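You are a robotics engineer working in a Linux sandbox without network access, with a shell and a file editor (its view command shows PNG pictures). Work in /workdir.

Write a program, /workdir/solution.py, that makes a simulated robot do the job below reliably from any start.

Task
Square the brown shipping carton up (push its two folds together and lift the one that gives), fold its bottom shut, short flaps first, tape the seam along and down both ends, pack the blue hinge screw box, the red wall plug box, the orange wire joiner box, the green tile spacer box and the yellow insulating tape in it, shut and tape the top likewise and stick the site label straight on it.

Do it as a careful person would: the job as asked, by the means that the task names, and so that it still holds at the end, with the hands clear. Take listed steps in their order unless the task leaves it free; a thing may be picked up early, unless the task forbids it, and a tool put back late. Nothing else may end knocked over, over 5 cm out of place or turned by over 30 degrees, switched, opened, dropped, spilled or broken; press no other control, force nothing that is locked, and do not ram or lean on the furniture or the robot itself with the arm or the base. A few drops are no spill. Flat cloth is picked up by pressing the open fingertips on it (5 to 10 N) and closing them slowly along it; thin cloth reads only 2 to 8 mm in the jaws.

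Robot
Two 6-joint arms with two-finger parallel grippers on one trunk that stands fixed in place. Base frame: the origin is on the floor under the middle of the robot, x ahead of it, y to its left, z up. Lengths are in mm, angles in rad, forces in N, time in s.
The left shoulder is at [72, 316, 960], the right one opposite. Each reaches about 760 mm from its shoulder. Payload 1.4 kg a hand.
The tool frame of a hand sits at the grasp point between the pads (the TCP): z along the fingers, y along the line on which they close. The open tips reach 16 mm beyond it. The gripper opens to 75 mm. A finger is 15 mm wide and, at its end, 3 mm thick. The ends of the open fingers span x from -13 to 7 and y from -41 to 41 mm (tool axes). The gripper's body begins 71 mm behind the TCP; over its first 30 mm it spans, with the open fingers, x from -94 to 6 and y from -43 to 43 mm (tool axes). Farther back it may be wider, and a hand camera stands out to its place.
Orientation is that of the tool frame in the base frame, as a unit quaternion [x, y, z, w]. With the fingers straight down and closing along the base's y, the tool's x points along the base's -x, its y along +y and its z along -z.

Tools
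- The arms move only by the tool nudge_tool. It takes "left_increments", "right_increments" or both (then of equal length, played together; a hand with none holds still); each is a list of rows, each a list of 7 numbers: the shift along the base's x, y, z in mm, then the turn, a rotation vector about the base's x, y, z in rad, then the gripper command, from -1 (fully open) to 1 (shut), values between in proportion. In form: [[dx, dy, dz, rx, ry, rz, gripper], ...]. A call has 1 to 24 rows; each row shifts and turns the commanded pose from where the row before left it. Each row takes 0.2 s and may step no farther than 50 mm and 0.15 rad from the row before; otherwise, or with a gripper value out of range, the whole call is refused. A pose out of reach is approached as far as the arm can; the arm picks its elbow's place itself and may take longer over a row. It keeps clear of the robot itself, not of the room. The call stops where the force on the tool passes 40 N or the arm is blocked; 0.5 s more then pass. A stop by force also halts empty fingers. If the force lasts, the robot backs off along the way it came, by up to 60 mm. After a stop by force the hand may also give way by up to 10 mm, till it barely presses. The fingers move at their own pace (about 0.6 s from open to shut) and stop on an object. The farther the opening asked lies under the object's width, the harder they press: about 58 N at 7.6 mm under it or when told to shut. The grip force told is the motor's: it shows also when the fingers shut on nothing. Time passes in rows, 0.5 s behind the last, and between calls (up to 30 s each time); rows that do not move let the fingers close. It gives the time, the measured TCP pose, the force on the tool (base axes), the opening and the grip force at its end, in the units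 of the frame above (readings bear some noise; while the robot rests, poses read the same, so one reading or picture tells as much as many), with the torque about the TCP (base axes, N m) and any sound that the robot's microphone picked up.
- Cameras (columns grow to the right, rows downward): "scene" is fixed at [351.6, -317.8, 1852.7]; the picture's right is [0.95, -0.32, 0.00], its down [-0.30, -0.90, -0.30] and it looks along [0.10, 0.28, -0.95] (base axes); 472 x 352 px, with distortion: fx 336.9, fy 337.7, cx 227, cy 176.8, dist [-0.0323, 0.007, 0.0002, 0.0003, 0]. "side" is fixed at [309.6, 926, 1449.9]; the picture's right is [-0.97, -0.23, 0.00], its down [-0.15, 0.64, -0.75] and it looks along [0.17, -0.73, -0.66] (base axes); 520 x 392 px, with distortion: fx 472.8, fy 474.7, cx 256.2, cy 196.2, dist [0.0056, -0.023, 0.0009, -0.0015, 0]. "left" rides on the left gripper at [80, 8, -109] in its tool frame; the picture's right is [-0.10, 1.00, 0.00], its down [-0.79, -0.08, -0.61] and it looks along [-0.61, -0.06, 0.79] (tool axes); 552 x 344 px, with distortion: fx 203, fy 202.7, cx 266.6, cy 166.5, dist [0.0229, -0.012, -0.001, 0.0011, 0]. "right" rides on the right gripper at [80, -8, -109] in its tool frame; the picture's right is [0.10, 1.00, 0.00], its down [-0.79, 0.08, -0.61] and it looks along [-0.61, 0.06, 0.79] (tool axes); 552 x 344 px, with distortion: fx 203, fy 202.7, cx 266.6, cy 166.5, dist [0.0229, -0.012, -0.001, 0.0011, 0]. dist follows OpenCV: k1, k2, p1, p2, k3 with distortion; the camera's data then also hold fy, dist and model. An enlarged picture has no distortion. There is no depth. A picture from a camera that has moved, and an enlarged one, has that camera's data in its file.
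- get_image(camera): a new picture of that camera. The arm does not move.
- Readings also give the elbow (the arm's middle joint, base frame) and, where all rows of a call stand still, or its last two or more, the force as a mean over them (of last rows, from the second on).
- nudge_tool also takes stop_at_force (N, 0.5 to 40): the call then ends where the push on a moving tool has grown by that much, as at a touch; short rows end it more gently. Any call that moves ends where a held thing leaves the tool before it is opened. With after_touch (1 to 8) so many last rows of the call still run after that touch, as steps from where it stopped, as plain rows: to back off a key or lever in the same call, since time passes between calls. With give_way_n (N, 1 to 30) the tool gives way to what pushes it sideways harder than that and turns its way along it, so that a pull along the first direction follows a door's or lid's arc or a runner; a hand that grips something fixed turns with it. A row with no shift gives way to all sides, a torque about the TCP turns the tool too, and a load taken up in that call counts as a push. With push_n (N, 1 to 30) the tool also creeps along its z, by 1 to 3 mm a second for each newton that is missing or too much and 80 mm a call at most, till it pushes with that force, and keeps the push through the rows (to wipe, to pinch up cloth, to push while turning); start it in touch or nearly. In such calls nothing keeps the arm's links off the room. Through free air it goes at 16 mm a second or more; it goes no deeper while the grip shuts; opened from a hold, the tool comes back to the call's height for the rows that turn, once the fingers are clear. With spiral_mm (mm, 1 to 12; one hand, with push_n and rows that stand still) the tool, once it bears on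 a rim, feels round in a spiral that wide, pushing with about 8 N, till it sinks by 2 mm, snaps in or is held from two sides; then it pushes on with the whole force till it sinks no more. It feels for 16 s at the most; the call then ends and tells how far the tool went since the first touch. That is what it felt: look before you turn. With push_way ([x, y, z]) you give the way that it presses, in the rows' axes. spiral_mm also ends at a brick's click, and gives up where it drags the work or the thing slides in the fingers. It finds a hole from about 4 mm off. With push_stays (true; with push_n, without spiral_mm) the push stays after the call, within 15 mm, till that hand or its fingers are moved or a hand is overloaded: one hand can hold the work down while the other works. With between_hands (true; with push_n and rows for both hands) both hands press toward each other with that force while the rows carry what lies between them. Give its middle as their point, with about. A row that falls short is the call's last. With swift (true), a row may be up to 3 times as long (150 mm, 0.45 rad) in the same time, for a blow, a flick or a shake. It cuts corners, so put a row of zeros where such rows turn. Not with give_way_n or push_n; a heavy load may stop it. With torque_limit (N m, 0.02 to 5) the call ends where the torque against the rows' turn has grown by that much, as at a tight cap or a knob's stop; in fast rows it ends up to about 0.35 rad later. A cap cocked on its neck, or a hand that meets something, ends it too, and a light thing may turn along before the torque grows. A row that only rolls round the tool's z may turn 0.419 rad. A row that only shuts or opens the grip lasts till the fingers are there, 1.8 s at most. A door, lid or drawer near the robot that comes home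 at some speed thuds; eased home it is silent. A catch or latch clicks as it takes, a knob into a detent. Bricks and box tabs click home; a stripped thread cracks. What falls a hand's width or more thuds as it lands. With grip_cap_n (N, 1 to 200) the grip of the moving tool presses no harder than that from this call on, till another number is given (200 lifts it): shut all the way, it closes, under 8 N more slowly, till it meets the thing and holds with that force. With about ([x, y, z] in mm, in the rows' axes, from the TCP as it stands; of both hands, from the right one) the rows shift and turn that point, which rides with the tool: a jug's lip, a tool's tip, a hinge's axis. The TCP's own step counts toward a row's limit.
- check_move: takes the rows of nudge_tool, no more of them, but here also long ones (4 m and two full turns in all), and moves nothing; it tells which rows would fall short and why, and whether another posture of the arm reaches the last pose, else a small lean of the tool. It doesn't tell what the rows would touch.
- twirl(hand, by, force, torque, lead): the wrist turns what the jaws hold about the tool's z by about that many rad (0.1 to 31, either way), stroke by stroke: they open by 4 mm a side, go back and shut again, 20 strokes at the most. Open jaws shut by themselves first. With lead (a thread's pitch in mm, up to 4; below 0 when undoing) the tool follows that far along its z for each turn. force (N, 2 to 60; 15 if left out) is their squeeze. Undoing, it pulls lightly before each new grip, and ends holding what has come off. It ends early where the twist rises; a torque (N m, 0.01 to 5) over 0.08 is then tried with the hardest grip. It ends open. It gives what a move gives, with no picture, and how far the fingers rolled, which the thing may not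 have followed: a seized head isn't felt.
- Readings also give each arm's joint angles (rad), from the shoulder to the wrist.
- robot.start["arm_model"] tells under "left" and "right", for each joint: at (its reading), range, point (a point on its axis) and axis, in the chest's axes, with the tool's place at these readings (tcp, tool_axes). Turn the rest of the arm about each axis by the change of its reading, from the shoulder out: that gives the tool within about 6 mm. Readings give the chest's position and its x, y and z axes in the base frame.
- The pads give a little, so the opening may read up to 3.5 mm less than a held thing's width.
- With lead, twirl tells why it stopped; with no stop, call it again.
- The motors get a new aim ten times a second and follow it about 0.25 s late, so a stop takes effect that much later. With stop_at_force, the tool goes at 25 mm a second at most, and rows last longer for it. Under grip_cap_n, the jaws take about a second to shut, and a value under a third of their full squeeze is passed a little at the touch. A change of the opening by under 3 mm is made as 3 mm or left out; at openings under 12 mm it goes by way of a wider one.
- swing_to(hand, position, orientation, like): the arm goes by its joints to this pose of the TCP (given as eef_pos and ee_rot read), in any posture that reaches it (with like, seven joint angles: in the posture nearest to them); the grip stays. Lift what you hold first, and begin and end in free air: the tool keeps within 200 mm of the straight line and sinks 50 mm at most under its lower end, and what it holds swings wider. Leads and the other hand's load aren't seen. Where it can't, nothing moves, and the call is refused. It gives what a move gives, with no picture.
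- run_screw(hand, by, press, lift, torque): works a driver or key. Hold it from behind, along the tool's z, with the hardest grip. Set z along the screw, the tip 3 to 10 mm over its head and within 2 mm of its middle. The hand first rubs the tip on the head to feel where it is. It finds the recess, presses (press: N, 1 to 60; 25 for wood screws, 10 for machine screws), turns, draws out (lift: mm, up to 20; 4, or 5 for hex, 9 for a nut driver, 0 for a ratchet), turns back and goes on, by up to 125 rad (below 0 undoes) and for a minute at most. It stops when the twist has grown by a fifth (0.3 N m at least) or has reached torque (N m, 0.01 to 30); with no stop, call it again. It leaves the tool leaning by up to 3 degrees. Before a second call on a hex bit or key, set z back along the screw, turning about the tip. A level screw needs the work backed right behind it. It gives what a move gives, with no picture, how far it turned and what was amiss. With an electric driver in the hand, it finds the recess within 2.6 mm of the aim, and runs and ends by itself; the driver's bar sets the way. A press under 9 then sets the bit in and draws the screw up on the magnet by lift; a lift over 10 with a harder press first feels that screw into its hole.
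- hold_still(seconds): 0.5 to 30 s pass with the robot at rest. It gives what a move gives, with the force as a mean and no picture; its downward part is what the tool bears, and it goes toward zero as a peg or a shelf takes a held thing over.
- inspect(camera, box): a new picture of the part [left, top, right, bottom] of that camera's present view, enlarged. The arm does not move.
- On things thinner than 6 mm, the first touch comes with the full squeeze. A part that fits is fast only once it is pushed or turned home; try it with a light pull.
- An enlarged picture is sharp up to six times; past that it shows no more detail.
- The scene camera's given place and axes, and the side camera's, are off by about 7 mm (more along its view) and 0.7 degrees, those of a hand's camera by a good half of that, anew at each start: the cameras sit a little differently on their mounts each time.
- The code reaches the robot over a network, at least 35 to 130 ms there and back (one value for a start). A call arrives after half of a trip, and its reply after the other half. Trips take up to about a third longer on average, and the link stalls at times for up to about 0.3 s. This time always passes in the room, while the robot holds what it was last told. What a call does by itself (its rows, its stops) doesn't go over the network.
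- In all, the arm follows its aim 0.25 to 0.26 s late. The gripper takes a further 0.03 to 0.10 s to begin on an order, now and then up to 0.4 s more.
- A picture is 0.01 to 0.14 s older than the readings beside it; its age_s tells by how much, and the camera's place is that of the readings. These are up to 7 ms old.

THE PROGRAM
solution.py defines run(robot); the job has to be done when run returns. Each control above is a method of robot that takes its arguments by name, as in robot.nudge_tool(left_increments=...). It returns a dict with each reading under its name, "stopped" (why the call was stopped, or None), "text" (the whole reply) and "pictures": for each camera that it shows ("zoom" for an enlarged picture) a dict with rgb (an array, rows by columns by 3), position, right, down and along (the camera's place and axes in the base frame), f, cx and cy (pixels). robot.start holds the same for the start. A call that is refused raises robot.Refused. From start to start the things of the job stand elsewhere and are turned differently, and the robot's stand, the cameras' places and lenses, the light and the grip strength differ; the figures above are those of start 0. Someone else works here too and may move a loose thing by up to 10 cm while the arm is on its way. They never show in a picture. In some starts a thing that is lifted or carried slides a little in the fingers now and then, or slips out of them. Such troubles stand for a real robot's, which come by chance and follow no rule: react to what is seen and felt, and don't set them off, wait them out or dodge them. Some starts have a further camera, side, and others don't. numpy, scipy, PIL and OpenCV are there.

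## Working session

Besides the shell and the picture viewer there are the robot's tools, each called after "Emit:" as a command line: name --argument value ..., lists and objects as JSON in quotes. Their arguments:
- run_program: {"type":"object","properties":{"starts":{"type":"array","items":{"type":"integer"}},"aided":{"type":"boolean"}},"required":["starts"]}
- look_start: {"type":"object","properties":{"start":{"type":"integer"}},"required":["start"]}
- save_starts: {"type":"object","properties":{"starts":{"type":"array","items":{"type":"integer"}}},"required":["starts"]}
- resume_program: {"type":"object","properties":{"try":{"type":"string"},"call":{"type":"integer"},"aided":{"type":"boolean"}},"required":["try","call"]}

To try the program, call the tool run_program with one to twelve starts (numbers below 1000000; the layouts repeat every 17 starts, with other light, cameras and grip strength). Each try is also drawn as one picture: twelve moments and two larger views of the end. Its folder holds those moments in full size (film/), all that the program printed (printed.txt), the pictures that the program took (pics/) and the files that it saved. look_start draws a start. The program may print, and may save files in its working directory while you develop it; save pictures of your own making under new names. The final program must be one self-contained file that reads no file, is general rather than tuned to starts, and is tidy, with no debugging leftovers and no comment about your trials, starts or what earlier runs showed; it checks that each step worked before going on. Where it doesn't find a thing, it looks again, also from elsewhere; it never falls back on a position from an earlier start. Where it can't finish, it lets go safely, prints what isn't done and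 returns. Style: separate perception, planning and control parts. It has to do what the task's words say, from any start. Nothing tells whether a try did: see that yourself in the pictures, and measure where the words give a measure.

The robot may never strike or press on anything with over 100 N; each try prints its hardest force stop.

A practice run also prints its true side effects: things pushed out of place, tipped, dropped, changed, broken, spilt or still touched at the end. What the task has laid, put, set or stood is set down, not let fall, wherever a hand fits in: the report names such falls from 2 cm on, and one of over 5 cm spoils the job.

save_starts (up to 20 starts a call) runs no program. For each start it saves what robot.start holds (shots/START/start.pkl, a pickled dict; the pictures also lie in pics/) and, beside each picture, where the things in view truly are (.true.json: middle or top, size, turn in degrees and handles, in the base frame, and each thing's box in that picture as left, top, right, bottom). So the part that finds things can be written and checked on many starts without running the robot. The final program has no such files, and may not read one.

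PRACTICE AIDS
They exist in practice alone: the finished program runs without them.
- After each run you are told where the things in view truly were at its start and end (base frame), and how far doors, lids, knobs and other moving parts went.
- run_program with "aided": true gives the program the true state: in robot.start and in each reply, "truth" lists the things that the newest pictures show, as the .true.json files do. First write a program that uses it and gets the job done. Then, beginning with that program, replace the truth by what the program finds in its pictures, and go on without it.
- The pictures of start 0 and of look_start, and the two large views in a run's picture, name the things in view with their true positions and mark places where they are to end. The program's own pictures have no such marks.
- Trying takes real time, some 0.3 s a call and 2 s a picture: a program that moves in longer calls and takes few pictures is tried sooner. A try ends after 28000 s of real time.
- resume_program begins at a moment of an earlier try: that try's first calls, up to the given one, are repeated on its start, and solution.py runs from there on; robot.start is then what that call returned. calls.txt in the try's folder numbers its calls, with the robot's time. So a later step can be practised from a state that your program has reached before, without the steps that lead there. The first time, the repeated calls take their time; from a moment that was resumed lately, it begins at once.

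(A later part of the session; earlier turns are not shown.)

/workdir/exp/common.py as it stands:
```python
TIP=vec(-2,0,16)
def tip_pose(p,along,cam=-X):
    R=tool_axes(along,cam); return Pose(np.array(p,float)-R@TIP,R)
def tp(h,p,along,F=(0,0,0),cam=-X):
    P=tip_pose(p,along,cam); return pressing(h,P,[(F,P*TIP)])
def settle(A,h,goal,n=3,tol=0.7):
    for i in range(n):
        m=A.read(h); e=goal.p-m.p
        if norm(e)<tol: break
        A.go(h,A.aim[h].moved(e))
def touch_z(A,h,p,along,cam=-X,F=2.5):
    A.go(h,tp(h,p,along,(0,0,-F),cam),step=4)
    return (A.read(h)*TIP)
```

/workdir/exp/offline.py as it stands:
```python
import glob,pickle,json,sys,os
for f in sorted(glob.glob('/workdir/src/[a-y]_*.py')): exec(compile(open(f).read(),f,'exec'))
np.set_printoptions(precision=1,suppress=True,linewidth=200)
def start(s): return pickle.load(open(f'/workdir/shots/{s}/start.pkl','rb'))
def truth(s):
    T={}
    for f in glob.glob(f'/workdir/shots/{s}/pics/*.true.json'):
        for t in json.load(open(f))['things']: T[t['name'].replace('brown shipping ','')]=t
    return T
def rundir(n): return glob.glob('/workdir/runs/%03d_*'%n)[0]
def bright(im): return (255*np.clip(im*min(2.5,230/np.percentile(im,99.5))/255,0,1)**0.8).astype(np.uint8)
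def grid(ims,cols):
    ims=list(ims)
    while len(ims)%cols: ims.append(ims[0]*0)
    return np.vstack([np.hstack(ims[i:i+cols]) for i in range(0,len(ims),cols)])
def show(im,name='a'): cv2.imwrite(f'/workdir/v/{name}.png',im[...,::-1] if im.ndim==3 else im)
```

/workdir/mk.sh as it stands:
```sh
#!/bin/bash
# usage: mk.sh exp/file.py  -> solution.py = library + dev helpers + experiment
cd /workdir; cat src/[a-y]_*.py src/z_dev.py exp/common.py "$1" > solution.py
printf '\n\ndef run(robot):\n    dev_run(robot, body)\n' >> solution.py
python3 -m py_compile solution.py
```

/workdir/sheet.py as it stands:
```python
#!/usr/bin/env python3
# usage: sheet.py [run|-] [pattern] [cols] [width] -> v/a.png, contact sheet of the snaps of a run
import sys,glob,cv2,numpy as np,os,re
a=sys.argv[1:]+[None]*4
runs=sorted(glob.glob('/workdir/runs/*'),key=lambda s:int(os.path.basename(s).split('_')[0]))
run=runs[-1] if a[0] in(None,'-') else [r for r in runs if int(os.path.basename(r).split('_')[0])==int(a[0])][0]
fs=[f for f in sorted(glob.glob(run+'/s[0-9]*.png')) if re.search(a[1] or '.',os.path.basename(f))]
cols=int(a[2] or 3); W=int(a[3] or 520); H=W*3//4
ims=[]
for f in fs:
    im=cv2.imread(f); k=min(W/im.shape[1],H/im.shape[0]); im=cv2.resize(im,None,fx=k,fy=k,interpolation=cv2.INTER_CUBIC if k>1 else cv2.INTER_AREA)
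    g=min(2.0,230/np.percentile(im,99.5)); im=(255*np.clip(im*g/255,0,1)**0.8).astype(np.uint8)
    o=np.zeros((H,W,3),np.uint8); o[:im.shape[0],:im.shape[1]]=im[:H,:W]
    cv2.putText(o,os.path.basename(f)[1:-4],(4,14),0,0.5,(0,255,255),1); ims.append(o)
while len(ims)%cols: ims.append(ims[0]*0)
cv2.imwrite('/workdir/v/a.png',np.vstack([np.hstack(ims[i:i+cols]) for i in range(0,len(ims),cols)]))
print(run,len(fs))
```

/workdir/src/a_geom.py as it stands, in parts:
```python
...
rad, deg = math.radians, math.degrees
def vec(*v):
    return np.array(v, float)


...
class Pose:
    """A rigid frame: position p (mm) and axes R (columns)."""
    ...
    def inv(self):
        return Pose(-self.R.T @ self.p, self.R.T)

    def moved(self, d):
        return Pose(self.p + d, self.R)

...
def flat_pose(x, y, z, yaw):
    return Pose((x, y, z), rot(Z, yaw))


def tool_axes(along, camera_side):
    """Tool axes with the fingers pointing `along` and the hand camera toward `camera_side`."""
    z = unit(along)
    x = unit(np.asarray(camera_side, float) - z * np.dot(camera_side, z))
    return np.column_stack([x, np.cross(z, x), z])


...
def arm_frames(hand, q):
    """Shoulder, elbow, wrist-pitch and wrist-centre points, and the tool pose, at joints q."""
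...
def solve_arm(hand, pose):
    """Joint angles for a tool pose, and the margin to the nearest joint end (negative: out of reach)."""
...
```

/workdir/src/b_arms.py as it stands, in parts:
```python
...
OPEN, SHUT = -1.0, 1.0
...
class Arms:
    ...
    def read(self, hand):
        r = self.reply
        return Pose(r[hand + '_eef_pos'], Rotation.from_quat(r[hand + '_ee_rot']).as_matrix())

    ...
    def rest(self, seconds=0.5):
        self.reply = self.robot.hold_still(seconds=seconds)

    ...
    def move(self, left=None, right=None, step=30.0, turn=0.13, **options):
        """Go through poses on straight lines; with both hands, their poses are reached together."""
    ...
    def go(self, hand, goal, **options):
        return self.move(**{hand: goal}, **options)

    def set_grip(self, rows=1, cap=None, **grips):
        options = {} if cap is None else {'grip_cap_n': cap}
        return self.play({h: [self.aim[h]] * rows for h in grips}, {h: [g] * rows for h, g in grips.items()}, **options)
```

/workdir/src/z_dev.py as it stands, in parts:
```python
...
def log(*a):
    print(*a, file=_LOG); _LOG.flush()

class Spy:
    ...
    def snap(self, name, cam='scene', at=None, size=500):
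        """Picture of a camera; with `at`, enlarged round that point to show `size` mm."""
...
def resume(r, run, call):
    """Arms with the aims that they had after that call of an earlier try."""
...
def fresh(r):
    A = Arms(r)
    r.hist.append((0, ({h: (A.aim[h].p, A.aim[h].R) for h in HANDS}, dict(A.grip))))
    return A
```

View /workdir/start0/pics/000_side.png

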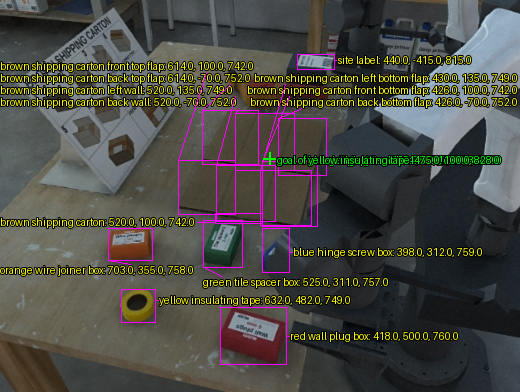

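```bash
cd /workdir && ./sheet.py 9 . 3 520 && ./lg 9 | tail -22 | cut -c1-220; python3 - <<'E'
exec(open('exp/offline.py').read())
for k,t in truth(8).items(): print(k,{a:b for a,b in t.items() if a not in('name','box')})
E
```

```text
/workdir/runs/009_start8 3
 #43 t58 nudge L [331.6 -19.3 757.4] F[-1.3 1.1 9.2] w0.0 R [435. -130.9 904. ] F[-2.7 -0.6 -1.3] w0.0
CARTON 90 carton [476.0, 6.0, 742.0] yaw -90.0 tilt 0 bbf=0 btf=0 bw=92.5 fbf=-0 lbf=0.2 rbf=0 rtf=0 rw=87.5
 #44 t60 nudge L [331.6 -19.3 757.4] F[-1.6 0.8 10.2] w0.0 R [435.7 -76.9 899.7] F[-2.7 -2.3 1. ] w0.0
CARTON 110 carton [476.0, 6.0, 742.0] yaw -90.0 tilt 0 bbf=0 btf=0 bw=71.4 fbf=-0 lbf=0.2 rbf=0 rtf=0 rw=108.6
 #45 t61 nudge L [331.6 -19.3 757.4] F[-2.4 -0.3 9.4] w0.0 R [434.9 -29.3 872.2] F[-4.5 -2.7 1.4] w0.0
CARTON 130 carton [476.0, 6.0, 742.0] yaw -90.0 tilt 0 bbf=0 btf=0 bw=50 fbf=-0 ftf=0 rbf=0 rtf=0 rw=130
 #46 t62 nudge L [332.4 -18.7 757.4] F[-0.6 0.5 7.5] w0.0 R [436. -16.2 863.7] F[-5.8 -6.6 4.2] w0.0
CARTON 140 carton [477.0, 8.0, 742.0] yaw -89.0 tilt 0 bbf=-0.1 btf=0 bw=45 fbf=-0 ftf=0 rbf=0 rtf=0 rw=135
 #48 t68 hold_ L [332.4 -18.7 757.3] F[-0.6 0.9 9.1] w0.0 R [436. -16.2 863.8] F[-2.4 -5.8 4.5] w0.0
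CARTON carton [477.0, 8.0, 742.0] yaw -89.0 tilt 0 bbf=-0.1 btf=0 bw=45 fbf=-0 ftf=0 rbf=0 rtf=0 rw=135
 #49 t69 nudge L [332.4 -18.8 757.3] F[-2.5 2.3 9.6] w0.0 R [436. -38.7 875.3] F[1.5 0. -0.2] w0.0
CARTON 125 carton [477.0, 8.0, 742.0] yaw -89.0 tilt 0 bbf=-0.1 btf=0 bw=53.5 fbf=-0 ftf=0 rbf=0 rtf=0 rw=126.5
 #50 t70 nudge L [332.4 -18.8 757.3] F[-2.2 2.4 8.2] w0.0 R [437. -75.9 894. ] F[3.8 0.1 0.7] w0.0
CARTON 110 carton [477.0, 8.0, 742.0] yaw -89.0 tilt 0 bbf=-0.1 btf=0 bw=70.1 fbf=-0 lbf=1.3 rbf=0 rtf=0 rw=109.9
 #51 t72 nudge L [332.4 -18.7 757.3] F[-1.3 1.6 10.2] w0.0 R [436.3 -129.2 903. ] F[2. 0.1 -1. ] w0.0
CARTON 90 carton [477.0, 8.0, 742.0] yaw -89.0 tilt 0 bbf=-0.1 btf=0 bw=87.9 fbf=-0 lbf=1.3 rbf=0 rtf=0 rw=92.1
 #52 t74 nudge L [332.5 -18.7 757.3] F[-1.5 1.8 8.8] w0.0 R [437.9 -179.6 895.6] F[1.7 -0.3 0. ] w0.0
CARTON 70 carton [477.0, 8.0, 742.0] yaw -89.0 tilt 0 bbf=-0.1 bw=89.4 fbf=-0 lbf=1.3 lw=90.6 rbf=0 rtf=0 rw=90.6
 #53 t75 nudge L [332.5 -18.7 757.3] F[-0.8 0.2 10.4] w0.0 R [436.9 -224. 873.5] F[1.3 0.5 1.4] w0.0
CARTON 50 carton [477.0, 8.0, 742.0] yaw -89.0 tilt 0 bbf=-0.1 bw=89.4 fbf=-0 lbf=1.3 rbf=0 rtf=0 rw=90.6
 #54 t76 nudge L [332.4 -18.8 757.3] F[-1.4 1. 9.4] w0.0 R [437.8 -255.6 834.1] F[-2.1 0.6 1.4] w0.0
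CARTON 30 carton [477.0, 8.0, 742.0] yaw -89.0 tilt 0 bbf=-0.1 bw=89.4 fbf=-0 lbf=1.3 rbf=0 rtf=0 rw=90.6
carton {'centre': [470.0, 0.0, 742.0], 'size': [240.0, 101.0, 4.0], 'yaw': -90.0, 'tilt': 0, 'foot_top_z': [740.0, 743.0]}
blue hinge screw box {'centre': [334.0, 324.0, 759.0], 'size': [90.0, 52.0, 38.0], 'yaw': 128.0, 'tilt': 0, 'foot_top_z': [740.0, 778.0]}
carton inside {'top': [425.0, 0.0, 828.0], 'size': [228.0, 158.0], 'yaw': -90.0}
red wall plug box {'centre': [338.0, 191.0, 760.0], 'size': [95.0, 55.0, 40.0], 'yaw': 36.0, 'tilt': 0, 'foot_top_z': [740.0, 780.0]}
orange wire joiner box {'centre': [647.0, 234.0, 758.0], 'size': [75.0, 48.0, 36.0], 'yaw': 154.0, 'tilt': 0, 'foot_top_z': [740.0, 776.0]}
green tile spacer box {'centre': [455.0, 246.0, 757.0], 'size': [85.0, 54.0, 34.0], 'yaw': -9.0, 'tilt': 0, 'foot_top_z': [740.0, 774.0]}
yellow insulating tape {'centre': [480.0, 332.0, 749.0], 'size': [56.0, 56.0, 19.0], 'yaw': 23.0, 'tilt': 0, 'foot_top_z': [740.0, 759.0]}
site label {'centre': [390.0, -515.0, 815.0], 'size': [76.0, 114.0, 0.0], 'yaw': -90.0, 'tilt': 0, 'foot_top_z': [814.0, 816.0]}
carton back bottom flap {'centre': [376.0, -170.0, 752.0], 'handles': [[341.0, -209.0, 752.0]], 'moves': 'turns', 'axis': [0.0, -1.0, 0.0], 'pivot': [419.0, -170.0, 752.0], 'now': 0.0, 'shut_open': [90.0, 0.0]}
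carton front bottom flap {'centre': [376.0, 0.0, 742.0], 'handles': [[341.0, 39.0, 742.0]], 'moves': 'turns', 'axis': [0.0, 1.0, 0.0], 'pivot': [419.0, 0.0, 742.0], 'now': 0.0, 'shut_open': [90.0, 0.0]}
carton back wall {'centre': [470.0, -170.0, 752.0], 'moves': 'turns', 'axis': [-1.0, 0.0, 0.0], 'pivot': [470.0, -290.0, 750.0], 'now': 178.0, 'shut_open': [90.0, 0.0]}
carton left bottom flap {'centre': [380.0, 35.0, 749.0], 'handles': [[345.0, 8.0, 750.0]], 'moves': 'turns', 'axis': [0.0, -1.0, 0.03], 'pivot': [423.0, 35.0, 749.0], 'now': 0.0, 'shut_open': [90.0, 0.0]}
carton left wall {'centre': [470.0, 35.0, 749.0], 'moves': 'turns', 'axis': [-1.0, 0.0, 0.0], 'pivot': [470.0, -50.0, 750.0], 'now': 2.0, 'shut_open': [90.0, 0.0]}
carton back top flap {'centre': [564.0, -170.0, 752.0], 'handles': [[599.0, -170.0, 752.0]], 'moves': 'turns', 'axis': [0.0, 1.0, 0.0], 'pivot': [521.0, -170.0, 752.0], 'now': 0.0, 'shut_open': [90.0, 0.0]}
carton right top flap {'centre': [560.0, -205.0, 745.0], 'handles': [[595.0, -205.0, 745.0]], 'moves': 'turns', 'axis': [0.0, -1.0, 0.03], 'pivot': [517.0, -205.0, 745.0], 'now': -0.0, 'shut_open': [90.0, 0.0]}
carton left top flap {'centre': [560.0, 35.0, 749.0], 'handles': [[595.0, 35.0, 749.0]], 'moves': 'turns', 'axis': [0.0, 1.0, -0.03], 'pivot': [517.0, 35.0, 749.0], 'now': 0.0, 'shut_open': [90.0, 0.0]}
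```

View /workdir/v/a.png

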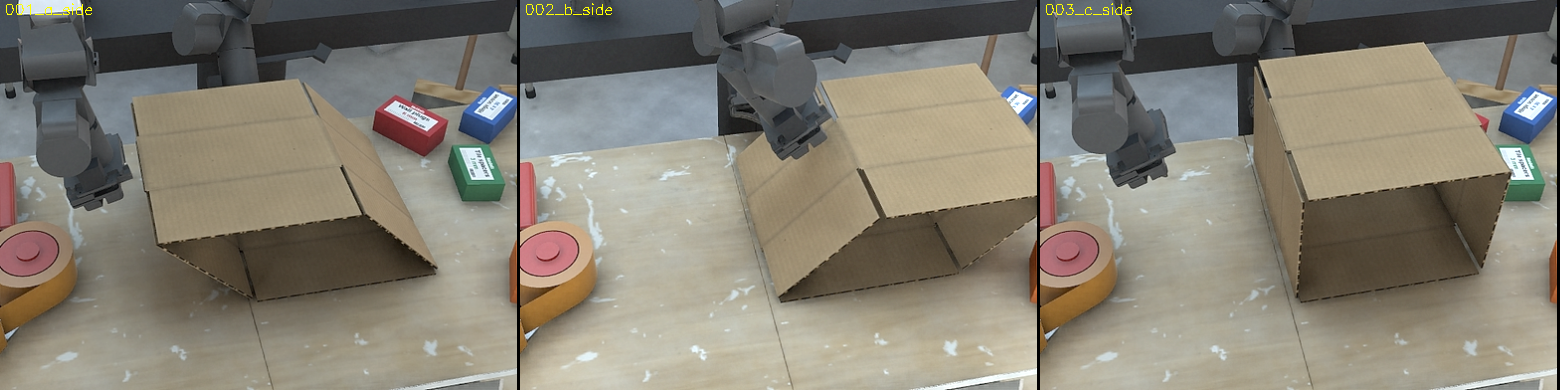

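```bash
cd /workdir && cat > exp/t_gun.py <<'E'
exec(open('exp/offline.py').read())
# gun frame: origin roller centre, x=F, y=left, z=Up
def grip(phi,d,rev):
    a=vec(math.cos(phi),0,-math.sin(phi)); cam=vec(-math.sin(phi),0,-math.cos(phi))
    return Pose((-d,35,0),tool_axes(a,-cam if rev else cam))
def gunpose(p,m,tau):
    F=-Z*math.cos(tau)-m*math.sin(tau); Rr=m*math.cos(tau)-Z*math.sin(tau)
    return Pose(p,np.column_stack([F,-Rr,np.cross(F,-Rr)]))
def path(c,psi,h,t1):
    m=vec(math.cos(psi),math.sin(psi),0); c=vec(c[0],c[1],h)
    W=[(-135,-50,t1),(-135,15,t1),(-60,12,t1/2+10),(40,12,40),(135,15,62),(135,-60,62),(135,-60,35)]
    return [gunpose(c+m*s+Z*z,m,rad(t)) for s,z,t in W]
def marg(hand,G,P):
    out=9
    for g in P:
        T=g*G; q,mm=solve_arm(hand,T); out=min(out,mm)
        if out<-0.1: return out
        _,e,p,w,_=arm_frames(hand,q)
        for pt in (p,w,T*vec(80,0,-109),T.p):
            dd=max(pt[0]-140,pt[2]-920)-45
            out=min(out,dd/200,(pt[2]-790)/200)
    return out
for name,hand,rev,phis in(('R natural','right',0,(35,50,70,90,110)),('R reversed','right',1,(70,90,110,130)),('L reversed','left',1,(50,70,90,110)),('R under','right',0,(-50,-70,-90))):
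  for phi in phis:
    res=[]
    for psi in range(0,360,15):
      best=(-9,)
      for cx in (360,420,480):
        for cy in (-160,-80,0,80):
          for t1 in (-25,0):
            G=grip(rad(phi),200,rev)
            m=min(marg(hand,G,path((cx,cy),rad(psi),h,t1)) for h in (848,934))
            if m>best[0]: best=(round(m,2),psi,cx,cy,t1)
      res.append(best)
    print(name,phi,[r for r in sorted(res,reverse=True)[:5]])
E
time python3 exp/t_gun.py
```

```text
R natural 35 [(-0.12, 75, 480, 80, 0), (-0.12, 60, 360, -160, 0), (-0.16, 165, 360, 0, 0), (-0.16, 30, 480, -80, -25), (-0.17, 135, 360, -160, 0)]
R natural 50 [(-0.1, 165, 360, -80, 0), (-0.11, 150, 360, -160, 0), (-0.12, 135, 360, -160, -25), (-0.12, 75, 360, 0, -25), (-0.15, 45, 480, -80, 0)]
R natural 70 [(-0.11, 75, 360, 0, -25), (-0.18, 60, 360, 0, 0), (-0.19, 180, 360, 0, 0), (-0.19, 150, 360, -160, -25), (-0.21, 165, 480, -80, 0)]
R natural 90 [(-0.36, 45, 360, -160, -25), (-0.37, 60, 360, -80, -25), (-0.43, 30, 360, -160, -25), (-0.55, 15, 360, -160, -25), (-0.65, 195, 420, 0, -25)]
R natural 110 [(-0.12, 150, 480, -160, -25), (-0.19, 180, 360, 80, -25), (-0.19, 165, 480, -160, 0), (-0.22, 195, 360, 80, 0), (-0.28, 135, 480, -160, -25)]
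R reversed 70 [(np.float64(0.18), 105, 480, -160, -25), (np.float64(-0.03), 135, 480, -160, 0), (np.float64(-0.03), 120, 480, -160, -25), (-0.21, 45, 480, -80, 0), (-0.22, 165, 420, -160, 0)]
R reversed 90 [(np.float64(0.38), 90, 480, -160, 0), (np.float64(0.12), 105, 480, -80, -25), (0.07, 75, 420, -160, 0), (-0.14, 165, 360, -160, -25), (-0.15, 135, 480, -160, 0)]
R reversed 110 [(-0.06, 120, 480, 80, 0), (-0.11, 150, 480, -80, 0), (-0.12, 135, 420, 0, -25), (-0.13, 180, 420, 0, 0), (-0.14, 165, 420, 0, 0)]
R reversed 130 [(-0.17, 165, 480, 80, 0), (-0.2, 180, 420, 0, 0), (-0.24, 150, 420, 80, -25), (-0.25, 135, 480, 80, -25), (-0.27, 195, 360, -80, -25)]
L reversed 50 [(0.15, 75, 360, 80, 0), (-0.13, 315, 420, -80, -25), (-0.15, 60, 360, 0, 0), (-0.15, 45, 480, -80, 0), (-0.17, 90, 420, 80, 0)]
L reversed 70 [(np.float64(0.53), 75, 480, 80, 0), (np.float64(0.49), 60, 480, 0, 0), (np.float64(0.18), 90, 420, 80, 0), (np.float64(0.12), 45, 420, -80, 0), (np.float64(-0.02), 30, 360, -80, 0)]
L reversed 90 [(np.float64(0.39), 45, 480, 80, 0), (np.float64(0.38), 60, 480, 80, 0), (0.17, 75, 480, 80, 0), (np.float64(0.17), 30, 420, -160, 0), (np.float64(-0.09), 15, 360, 80, 0)]
L reversed 110 [(np.float64(0.14), 45, 480, -160, 0), (0.05, 60, 480, -160, 0), (np.float64(-0.04), 30, 420, -160, 0), (-0.11, 90, 480, 80, 0), (-0.11, 75, 420, 0, -25)]
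R under -50 [(0.15, 285, 360, -80, 0), (0.14, 270, 360, -160, 0), (-0.13, 45, 420, 80, -25), (-0.15, 315, 480, 80, 0), (-0.15, 300, 360, 0, 0)]
R under -70 [(np.float64(0.53), 285, 480, -80, 0), (np.float64(0.5), 270, 480, -160, 0), (np.float64(0.49), 300, 480, 0, 0), (np.float64(0.12), 315, 420, 0, 0), (0.03, 255, 480, -160, 0)]
R under -90 [(np.float64(0.39), 315, 480, -80, 0), (np.float64(0.38), 300, 480, 0, 0), (0.28, 285, 480, -160, 0), (np.float64(0.17), 330, 420, -80, 0), (0.02, 270, 480, -160, -25)]
real	0m5.489s
user	0m5.494s
sys	0m0.072s
```

```bash
cd /workdir && python3 - <<'E'
exec(open('exp/offline.py').read())
for s in range(17):
    T=truth(s)
    print(s,[(k,{a:b for a,b in t.items() if a in('centre','yaw','handles','size')}) for k,t in T.items() if 'gun' in k or 'disp' in k or 'feed' in k])
print(set(k for s in range(17) for k in truth(s)))
E
cat exp/t_ortho.py; ls v
```

```text
0 []
1 []
2 []
3 [('red tape gun', {'centre': [530.0, -385.0, 769.0], 'size': [307.0, 125.0, 58.0], 'yaw': 10.0, 'handles': [[441.0, -418.0, 769.0]]})]
4 [('label feeder', {'centre': [451.0, -435.0, 777.0], 'size': [120.0, 118.0, 75.0], 'yaw': -72.0}), ('red tape gun', {'centre': [564.0, -235.0, 769.0], 'size': [307.0, 125.0, 58.0], 'yaw': -2.0, 'handles': [[471.0, -250.0, 769.0]]})]
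5 []
6 []
7 [('label feeder', {'centre': [374.0, -529.0, 777.0], 'size': [120.0, 118.0, 75.0], 'yaw': -104.0}), ('red tape gun', {'centre': [496.0, -359.0, 769.0], 'size': [307.0, 125.0, 58.0], 'yaw': -5.0, 'handles': [[401.0, -368.0, 769.0]]})]
8 []
9 []
10 []
11 [('label feeder', {'centre': [366.0, -515.0, 777.0], 'size': [120.0, 118.0, 75.0], 'yaw': -90.0}), ('red tape gun', {'centre': [444.0, -391.0, 769.0], 'size': [307.0, 125.0, 58.0], 'yaw': 2.0, 'handles': [[351.0, -411.0, 769.0]]})]
12 []
13 []
14 []
15 [('label feeder', {'centre': [428.0, -561.0, 777.0], 'size': [120.0, 118.0, 75.0], 'yaw': -109.0}), ('red tape gun', {'centre': [523.0, -356.0, 769.0], 'size': [307.0, 125.0, 58.0], 'yaw': 0.0, 'handles': [[429.0, -373.0, 769.0]]})]
16 []
{'carton inside', 'red wall plug box', 'site label', 'carton back top flap', 'blue hinge screw box', 'carton back wall', 'red tape gun', 'yellow insulating tape', 'carton left bottom flap', 'green tile spacer box', 'carton front bottom flap', 'label feeder', 'carton back bottom flap', 'carton right wall', 'carton', 'carton right bottom flap', 'carton left wall', 'carton right top flap', 'orange wire joiner box', 'carton left top flap', 'carton front top flap'}
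exec(open('exp/offline.py').read())
ims=[]
for s in range(17):
    v=View(start(s)['pictures']['scene'])
    xs=np.arange(1100,100,-3.3);ys=np.arange(750,-800,-3.3)
    P=np.stack(np.broadcast_arrays(xs[:,None],ys[None,:],740.),-1)
    im=bright(v.sample(P))
    for x in range(200,1100,200): cv2.line(im,(0,int((1100-x)/3.3)),(999,int((1100-x)/3.3)),(0,255,255),1); cv2.putText(im,str(x),(0,int((1100-x)/3.3)),0,.35,(255,255,0))
    for y in (-600,-300,0,300,600): cv2.line(im,(int((750-y)/3.3),0),(int((750-y)/3.3),999),(0,255,255),1)
    cv2.putText(im,str(s),(30,20),0,0.7,(255,255,0),2); ims.append(im)
show(grid(ims,4))
a.png
all_scene.png
all_side.png
b.png
s0_left.png
s0_right.png
s0_scene.png
s0_side.png
```

```bash
cd /workdir && cat > exp/g1.py <<'E'
def body(r):
    A=fresh(r)
    A.move(right=Pose((250,-450,950),tool_axes(-Z,-X)))
    r.snap('gun','scene',(480,-360,770),450)
    g=r.truth['red tape gun']; log(g)
    G=flat_pose(*g['centre'],rad(g['yaw']))
    h=np.array(g['handles'][0]); log(G.inv()*h)
    F=G.R[:,0]
    # close looks
    for k,(dx,dy) in enumerate(((-60,-10),(110,-10))):
        A.move(right=Pose(G*vec(dx,dy,70),tool_axes(-Z+0.15*F,-F)))
        r.snap('look','right')
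    p=h-F*25
    R=tool_axes(-Z,-F)
    A.move(right=[Pose(p+Z*70,R),Pose(p-Z*3,R)],step=20)
    settle(A,'right',Pose(p-Z*3,R))
    r.snap('pre','right')
    A.rest(1)
    A.set_grip(right=SHUT)
    r.snap('grip','right')
    A.go('right',A.aim['right'].moved(Z*80),step=10)
    A.rest(1)
    A.go('right',A.aim['right'].moved(Z*-15),step=5)
    A.rest(1)
    r.snap('lift','right'); r.snap('lift','side',p+F*100+Z*40,450); log(r.truth['red tape gun'])
    A.rest(5)
    r.snap('lift','side',p+F*100+Z*40,450); log(r.truth['red tape gun'])
E
./mk.sh exp/g1.py
```

```text
(no output)
```

Emit:
run_program --starts '[8]' --aided true

```text
start 8: the program ran to its end; ended at 31 s after 22 calls; force stops 0; side effects: px gun is still touched; picture: runs/010_start8/film.png
truly, at the start (base frame, mm): brown shipping carton middle [470.0, 0.0, 742.0], turned -90.0 degrees; blue hinge screw box middle [334.0, 324.0, 759.0], turned 128.0 degrees; brown shipping carton inside top [425.0, 0.0, 828.0], turned -90.0 degrees; red wall plug box middle [338.0, 191.0, 760.0], turned 36.0 degrees; orange wire joiner box middle [647.0, 234.0, 758.0], turned 154.0 degrees; green tile spacer box middle [455.0, 246.0, 757.0], turned -9.0 degrees; yellow insulating tape middle [480.0, 332.0, 749.0], turned 23.0 degrees; site label middle [390.0, -515.0, 815.0], turned -90.0 degrees; brown shipping carton back bottom flap middle [376.0, -170.0, 752.0], turned to 0.0 degrees (shut 90.0, open 0.0); brown shipping carton front bottom flap middle [376.0, 0.0, 742.0], turned to 0.0 degrees (shut 90.0, open 0.0); brown shipping carton back wall middle [470.0, -170.0, 752.0], turned to 178.0 degrees (shut 90.0, open 0.0); brown shipping carton left bottom flap middle [380.0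, 35.0, 749.0], turned to 0.0 degrees (shut 90.0, open 0.0); brown shipping carton left wall middle [470.0, 35.0, 749.0], turned to 2.0 degrees (shut 90.0, open 0.0); brown shipping carton back top flap middle [564.0, -170.0, 752.0], turned to 0.0 degrees (shut 90.0, open 0.0); brown shipping carton right top flap middle [560.0, -205.0, 745.0], turned to -0.0 degrees (shut 90.0, open 0.0); brown shipping carton left top flap middle [560.0, 35.0, 749.0], turned to 0.0 degrees (shut 90.0, open 0.0)
truly, at the end (base frame, mm): brown shipping carton middle [470.0, 0.0, 742.0], turned -90.0 degrees; blue hinge screw box middle [334.0, 324.0, 759.0], turned 128.0 degrees; brown shipping carton inside top [425.0, 0.0, 828.0], turned -90.0 degrees; red wall plug box middle [338.0, 191.0, 760.0], turned 36.0 degrees; orange wire joiner box middle [647.0, 234.0, 758.0], turned 154.0 degrees; green tile spacer box middle [455.0, 246.0, 757.0], turned -9.0 degrees; yellow insulating tape middle [480.0, 332.0, 749.0], turned 23.0 degrees; site label middle [390.0, -515.0, 815.0], turned -90.0 degrees; label feeder middle [416.0, -515.0, 777.0], turned -90.0 degrees; red tape gun middle [490.0, -390.0, 823.0], turned 3.0 degrees; brown shipping carton right bottom flap middle [380.0, -205.0, 745.0], turned to -0.0 degrees (shut 90.0, open 0.0); brown shipping carton right wall middle [470.0, -205.0, 745.0], turned to 2.0 degrees (shut 90.0, open 0.0); brown shipping carton back bottom flap middle [376.0, -170.0, 752.0], turned to 0.0 degrees (shut 90.0, open 0.0); brown shipping carton left bottom flap middle [380.0, 35.0, 749.0], turned to 0.0 degrees (shut 90.0, open 0.0); brown shipping carton back wall middle [470.0, -170.0, 752.0], turned to 178.0 degrees (shut 90.0, open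 0.0); brown shipping carton right top flap middle [560.0, -205.0, 745.0], turned to -0.0 degrees (shut 90.0, open 0.0)
truly, parts that move: brown shipping carton back bottom flap turns from 90 (shut) to 0 (open) degrees: 0 at the start, 0 to 0 on the way, 0 at the end; brown shipping carton front bottom flap turns from 90 (shut) to 0 (open) degrees: 0 at the start, 0 to 0 on the way, 0 at the end; brown shipping carton back wall turns from 90 (shut) to 0 (open) degrees: 178 at the start, 178 to 178 on the way, 178 at the end; brown shipping carton left bottom flap turns from 90 (shut) to 0 (open) degrees: 0 at the start, 0 to 0 on the way, 0 at the end; brown shipping carton left wall turns from 90 (shut) to 0 (open) degrees: 2 at the start, 2 to 2 on the way, 2 at the end; brown shipping carton back top flap turns from 90 (shut) to 0 (open) degrees: 0 at the start, 0 to 0 on the way, 0 at the end; brown shipping carton right top flap turns from 90 (shut) to 0 (open) degrees: -0 at the start, -0 to -0 on the way, -0 at the end; brown shipping carton left top flap turns from 90 (shut) to 0 (open) degrees: 0 at the start, 0 to 0 on the way, 0 at the end
```

```bash
cd /workdir && ./lg | cut -c1-260; ./sheet.py - . 3 600
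```

```text
 #1 t3 nudge L [339.4 200.8 958.5] F[-0.3 -0.3 0. ] w75.0 R [248. -450.1 949.5] F[-2.3 0.7 -1.1] w75.0
{'name': 'red tape gun', 'centre': [494.0, -391.0, 769.0], 'size': [307.0, 125.0, 58.0], 'yaw': 2.0, 'tilt': 0, 'foot_top_z': [740.0, 798.0], 'handles': [[401.0, -412.0, 769.0]], 'n': 2}
[-93.7 -17.7 0. ]
 #3 t5 nudge L [339.4 200.9 958.5] F[0.3 0.3 0. ] w75.0 R [432. -405. 840.2] F[-2.3 -0.1 -0.1] w75.0
 #5 t7 nudge L [339.4 200.9 958.5] F[0.4 0.5 1.4] w75.0 R [566.2 -400.9 841.9] F[-4.5 -0.4 -0.1] w75.0 right hand out of reach, approached as far as the arm can: row 5 (row 5: the arm can't take that pose from this posture; short by 13.0 mm and 0.0 rad)
 #7 t11 nudge L [339.4 200.9 958.5] F[0.6 0.1 -0.1] w75.0 R [339.1 -410.4 786.1] F[-0.8 5.1 11.3] w74.4
 #8 t12 nudge L [339.5 200.9 958.5] F[0.4 -0.5 -0.7] w75.0 R [350.5 -402.3 772. ] F[-9.5 7.9 16.7] w74.0
 #9 t14 nudge L [339.5 200.8 958.5] F[0.1 -0.4 0.6] w75.0 R [351. -396.8 781.4] F[0.2 0.7 0.1] w75.0 stops so far: 1 stopped in row 1 (right hand): the arm was blocked (hand on something outside); the commanded pose is now the measured one
 #10 t15 nudge L [339.5 200.9 958.5] F[1. 0.6 0.3] w75.0 R [359.5 -398.9 786.1] F[-8.3 8. 9. ] w74.2 stops so far: 1
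 #12 t17 hold_ L [339.5 200.9 958.5] F[0.1 0. -0. ] w75.0 R [359.6 -398.8 786.1] F[-6.4 7.1 9.5] w74.2 stops so far: 1
 #13 t18 nudge L [339.5 200.9 958.5] F[0.1 0.1 0.2] w75.0 R [378.1 -416.4 766.5] F[-1.7 1.4 2.9] w21.8 stops so far: 1
 #15 t20 nudge L [339.5 200.9 958.5] F[-0.5 -0.1 -0.2] w75.0 R [371.9 -415.2 829.1] F[2.3 -0.4 -6.2] w21.8 stops so far: 1
 #16 t22 hold_ L [339.5 200.9 958.5] F[0. 0. -0.2] w75.0 R [371.8 -415.6 828.9] F[0.1 0. -4.6] w21.8 stops so far: 1
 #17 t23 nudge L [339.5 200.8 958.5] F[0.6 -0.5 0.2] w75.0 R [374.4 -417.1 821.1] F[1.5 -0.2 -3.7] w21.8 stops so far: 1
 #18 t25 hold_ L [339.5 200.8 958.5] F[-0.1 -0. -0. ] w75.0 R [374.3 -416.9 821.1] F[0.2 0. -3.7] w21.8 stops so far: 1
{'name': 'red tape gun', 'centre': [490.0, -390.0, 823.0], 'size': [307.0, 125.0, 58.0], 'yaw': 4.0, 'tilt': 5, 'foot_top_z': [788.0, 859.0], 'handles': [[398.0, -413.0, 823.0]], 'n': 20}
 #21 t31 hold_ L [339.5 200.8 958.5] F[0. 0.1 0. ] w75.0 R [374. -416.9 820.9] F[0.1 0.1 -3.5] w21.8 stops so far: 1
{'name': 'red tape gun', 'centre': [490.0, -390.0, 823.0], 'size': [307.0, 125.0, 58.0], 'yaw': 3.0, 'tilt': 5, 'foot_top_z': [787.0, 859.0], 'handles': [[398.0, -413.0, 822.0]], 'n': 22}
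/workdir/runs/010_start8 8
```

View /workdir/v/a.png

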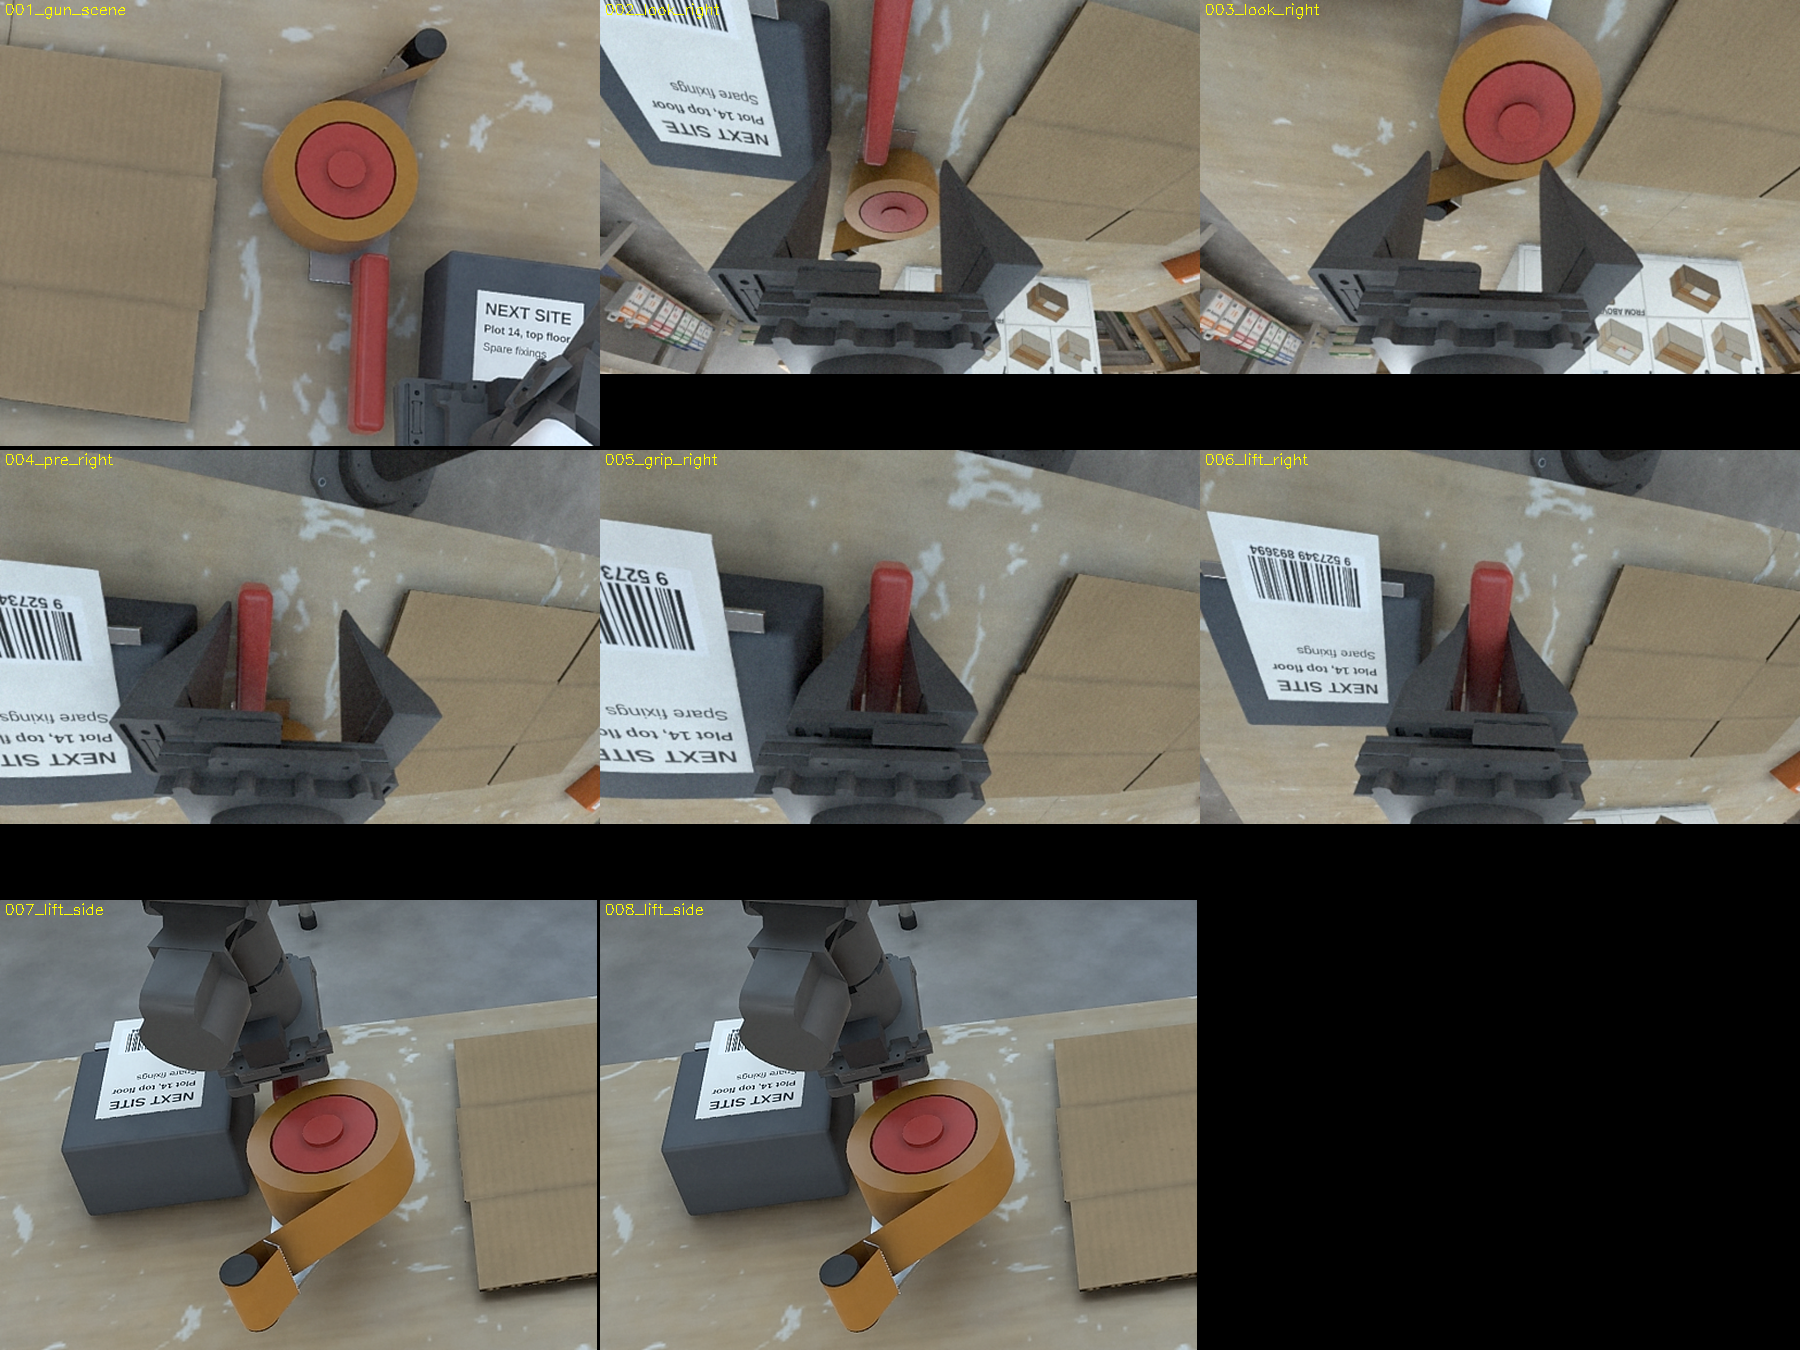

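```bash
cd /workdir && cat >> exp/common.py <<'E'
def fwd(pitch,az=0):
    a=vec(math.cos(rad(pitch))*math.cos(rad(az)),math.cos(rad(pitch))*math.sin(rad(az)),-math.sin(rad(pitch)))
    c=vec(-math.sin(rad(pitch))*math.cos(rad(az)),-math.sin(rad(pitch))*math.sin(rad(az)),-math.cos(rad(pitch)))
    return tool_axes(a,c)
def gun_in_hand(r,A,tag='',hand='right'):
    g=r.truth['red tape gun']; T=A.read(hand).inv()
    h=T*np.array(g['handles'][0]); c=T*np.array(g['centre'])
    log('GUN',tag,'age',r.n-g['n'],'centre',g['centre'],'tilt',g['tilt'],'low',g['foot_top_z'][0],'in hand: handle',h,'phi %.0f'%deg(math.atan2(h[0]-c[0],c[2]-h[2])),'c-h',c-h)
E
cat > exp/g2.py <<'E'
def body(r):
    A=resume(r,10,22)
    R=fwd(90,2); p=vec(376,-413,766)
    A.go('right',Pose(p,R),step=10)
    A.set_grip(right=SHUT,cap=9,rows=3)
    log(A.reply['right_grip_force'])
    for z,pi in ((800,90),(860,85),(930,75),(990,65),(1060,55),(1060,35),(1060,15)):
        A.go('right',Pose((376+(z-766)*0.1,-400,z),fwd(pi,2)),step=12,turn=0.06)
        r.snap('p%d_%d'%(z,pi),'side',(450,-400,900),700); gun_in_hand(r,A,(z,pi)); log(A.reply['right_grip_force'])
    A.set_grip(right=SHUT,cap=200,rows=3)
    r.snap('end','right'); gun_in_hand(r,A)
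E
./mk.sh exp/g2.py
```

```text
(no output)
```

Emit:
resume_program --try "010_start8" --call 22 --aided true

```text
start 8: the program ran to its end; ended at 50 s after 19 calls; force stops 0; side effects: px gun is still touched; picture: runs/011_start8/film.png
truly, at the start (base frame, mm): brown shipping carton middle [470.0, 0.0, 742.0], turned -90.0 degrees; blue hinge screw box middle [334.0, 324.0, 759.0], turned 128.0 degrees; brown shipping carton inside top [425.0, 0.0, 828.0], turned -90.0 degrees; red wall plug box middle [338.0, 191.0, 760.0], turned 36.0 degrees; orange wire joiner box middle [647.0, 234.0, 758.0], turned 154.0 degrees; green tile spacer box middle [455.0, 246.0, 757.0], turned -9.0 degrees; yellow insulating tape middle [480.0, 332.0, 749.0], turned 23.0 degrees; site label middle [390.0, -515.0, 815.0], turned -90.0 degrees; brown shipping carton back bottom flap middle [376.0, -170.0, 752.0], turned to 0.0 degrees (shut 90.0, open 0.0); brown shipping carton front bottom flap middle [376.0, 0.0, 742.0], turned to 0.0 degrees (shut 90.0, open 0.0); brown shipping carton back wall middle [470.0, -170.0, 752.0], turned to 178.0 degrees (shut 90.0, open 0.0); brown shipping carton left bottom flap middle [380.0, 35.0, 749.0], turned to 0.0 degrees (shut 90.0, open 0.0); brown shipping carton left wall middle [470.0, 35.0, 749.0], turned to 2.0 degrees (shut 90.0, open 0.0); brown shipping carton back top flap middle [564.0, -170.0, 752.0], turned to 0.0 degrees (shut 90.0, open 0.0); brown shipping carton right top flap middle [560.0, -205.0, 745.0], turned to -0.0 degrees (shut 90.0, open 0.0); brown shipping carton left top flap middle [560.0, 35.0, 749.0], turned to 0.0 degrees (shut 90.0, open 0.0)
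truly, at the end (base frame, mm): brown shipping carton middle [470.0, 0.0, 742.0], turned -90.0 degrees; blue hinge screw box middle [334.0, 324.0, 759.0], turned 128.0 degrees; brown shipping carton inside top [425.0, 0.0, 828.0], turned -90.0 degrees; red wall plug box middle [338.0, 191.0, 760.0], turned 36.0 degrees; orange wire joiner box middle [647.0, 234.0, 758.0], turned 154.0 degrees; green tile spacer box middle [455.0, 246.0, 757.0], turned -9.0 degrees; yellow insulating tape middle [480.0, 332.0, 749.0], turned 23.0 degrees; site label middle [390.0, -515.0, 815.0], turned -90.0 degrees; red tape gun middle [431.0, -381.0, 901.0], turned 7.0 degrees; label feeder middle [416.0, -515.0, 777.0], turned -90.0 degrees; brown shipping carton left bottom flap middle [380.0, 35.0, 749.0], turned to 0.0 degrees (shut 90.0, open 0.0); brown shipping carton front bottom flap middle [376.0, 0.0, 742.0], turned to 0.0 degrees (shut 90.0, open 0.0); brown shipping carton left wall middle [470.0, 35.0, 749.0], turned to 2.0 degrees (shut 90.0, open 0.0); brown shipping carton left top flap middle [560.0, 35.0, 749.0], turned to 0.0 degrees (shut 90.0, open 0.0); brown shipping carton back bottom flap middle [376.0, -170.0, 752.0], turned to 0.0 degrees (shut 90.0, open 0.0); brown shipping carton back wall middle [470.0, -170.0, 752.0], turned to 178.0 degrees (shut 90.0, open 0.0)
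truly, parts that move: brown shipping carton back bottom flap turns from 90 (shut) to 0 (open) degrees: 0 at the start, 0 to 0 on the way, 0 at the end; brown shipping carton front bottom flap turns from 90 (shut) to 0 (open) degrees: 0 at the start, 0 to 0 on the way, 0 at the end; brown shipping carton back wall turns from 90 (shut) to 0 (open) degrees: 178 at the start, 178 to 178 on the way, 178 at the end; brown shipping carton left bottom flap turns from 90 (shut) to 0 (open) degrees: 0 at the start, 0 to 0 on the way, 0 at the end; brown shipping carton left wall turns from 90 (shut) to 0 (open) degrees: 2 at the start, 2 to 2 on the way, 2 at the end; brown shipping carton back top flap turns from 90 (shut) to 0 (open) degrees: 0 at the start, 0 to 0 on the way, 0 at the end; brown shipping carton right top flap turns from 90 (shut) to 0 (open) degrees: -0 at the start, -0 to -0 on the way, -0 at the end; brown shipping carton left top flap turns from 90 (shut) to 0 (open) degrees: 0 at the start, 0 to 0 on the way, 0 at the end
```

```bash
cd /workdir && ./lg | cut -c1-260 | sed 's/L \[.*w75.0 R/R/'; ./sheet.py - . 4 420
```

```text
 #23 t33 nudge R [366.4 -416.9 758.8] F[3.6 -0.5 1.6] w21.8 stops so far: 1
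 #24 t34 nudge R [366.9 -416.8 760.5] F[0.1 -0.2 1.6] w22.0 stops so far: 1
11.3
 #25 t36 nudge R [377.4 -408.4 787.3] F[-0.7 -0.9 -2.9] w22.0 stops so far: 1
GUN (800, 90) age 0 centre [493.0, -380.0, 780.0] tilt 5 low 738.0 in hand: handle [-23.7 2.6 0.2] phi 86 c-h [-92.8 22. 6.2]
10.8
 #28 t38 nudge R [387.5 -407.7 846.3] F[-1.9 1.8 -2.5] w22.0 stops so far: 1
GUN (860, 85) age 0 centre [501.0, -378.0, 812.0] tilt 18 low 737.0 in hand: handle [-26.2 4.8 6.7] phi 66 c-h [-84.6 21.4 37.8]
10.9
 #30 t40 nudge R [396.3 -405.3 916.7] F[2.1 0.4 -1.5] w22.0 stops so far: 1
GUN (930, 75) age 0 centre [496.0, -377.0, 849.0] tilt 36 low 735.0 in hand: handle [-21.6 4.5 19. ] phi 39 c-h [-57.8 21.1 72.4]
11.3
 #32 t42 nudge R [399.7 -403.8 973.3] F[0.9 -0.1 -2.3] w22.0 stops so far: 1
GUN (990, 65) age 0 centre [474.0, -379.0, 876.0] tilt 55 low 733.0 in hand: handle [-12.1 3.2 27.7] phi 10 c-h [-16.6 19.9 91.7]
10.8
 #34 t44 nudge R [402.3 -403.9 1036.7] F[3. -1.2 -2. ] w22.0 stops so far: 1
GUN (1060, 55) age 0 centre [433.0, -384.0, 916.0] tilt 80 low 759.0 in hand: handle [1.8 2.7 32.7] phi -22 c-h [35.6 17.1 86.2]
11.5
 #36 t46 nudge R [398.5 -402.2 1029. ] F[1.8 -0.7 -2.7] w22.0 stops so far: 1
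GUN (1060, 35) age 0 centre [431.0, -382.0, 910.0] tilt 78 low 753.0 in hand: handle [11.6 1.6 28.4] phi -39 c-h [59.5 16.4 72.9]
11.2
 #38 t48 nudge R [403.2 -402.7 1020.5] F[1.2 -1.1 -2.9] w22.0 stops so far: 1
GUN (1060, 15) age 0 centre [431.0, -382.0, 901.0] tilt 81 low 743.0 in hand: handle [21.6 0.3 21.4] phi -61 c-h [82.2 14.6 45.6]
10.8
 #40 t50 nudge R [403. -403. 1020.6] F[1.3 -0. -3.7] w21.8 stops so far: 1
GUN age 0 centre [431.0, -381.0, 901.0] tilt 81 low 744.0 in hand: handle [21.6 0.7 21.6] phi -61 c-h [82.2 15.8 45.6]
/workdir/runs/011_start8 8
```

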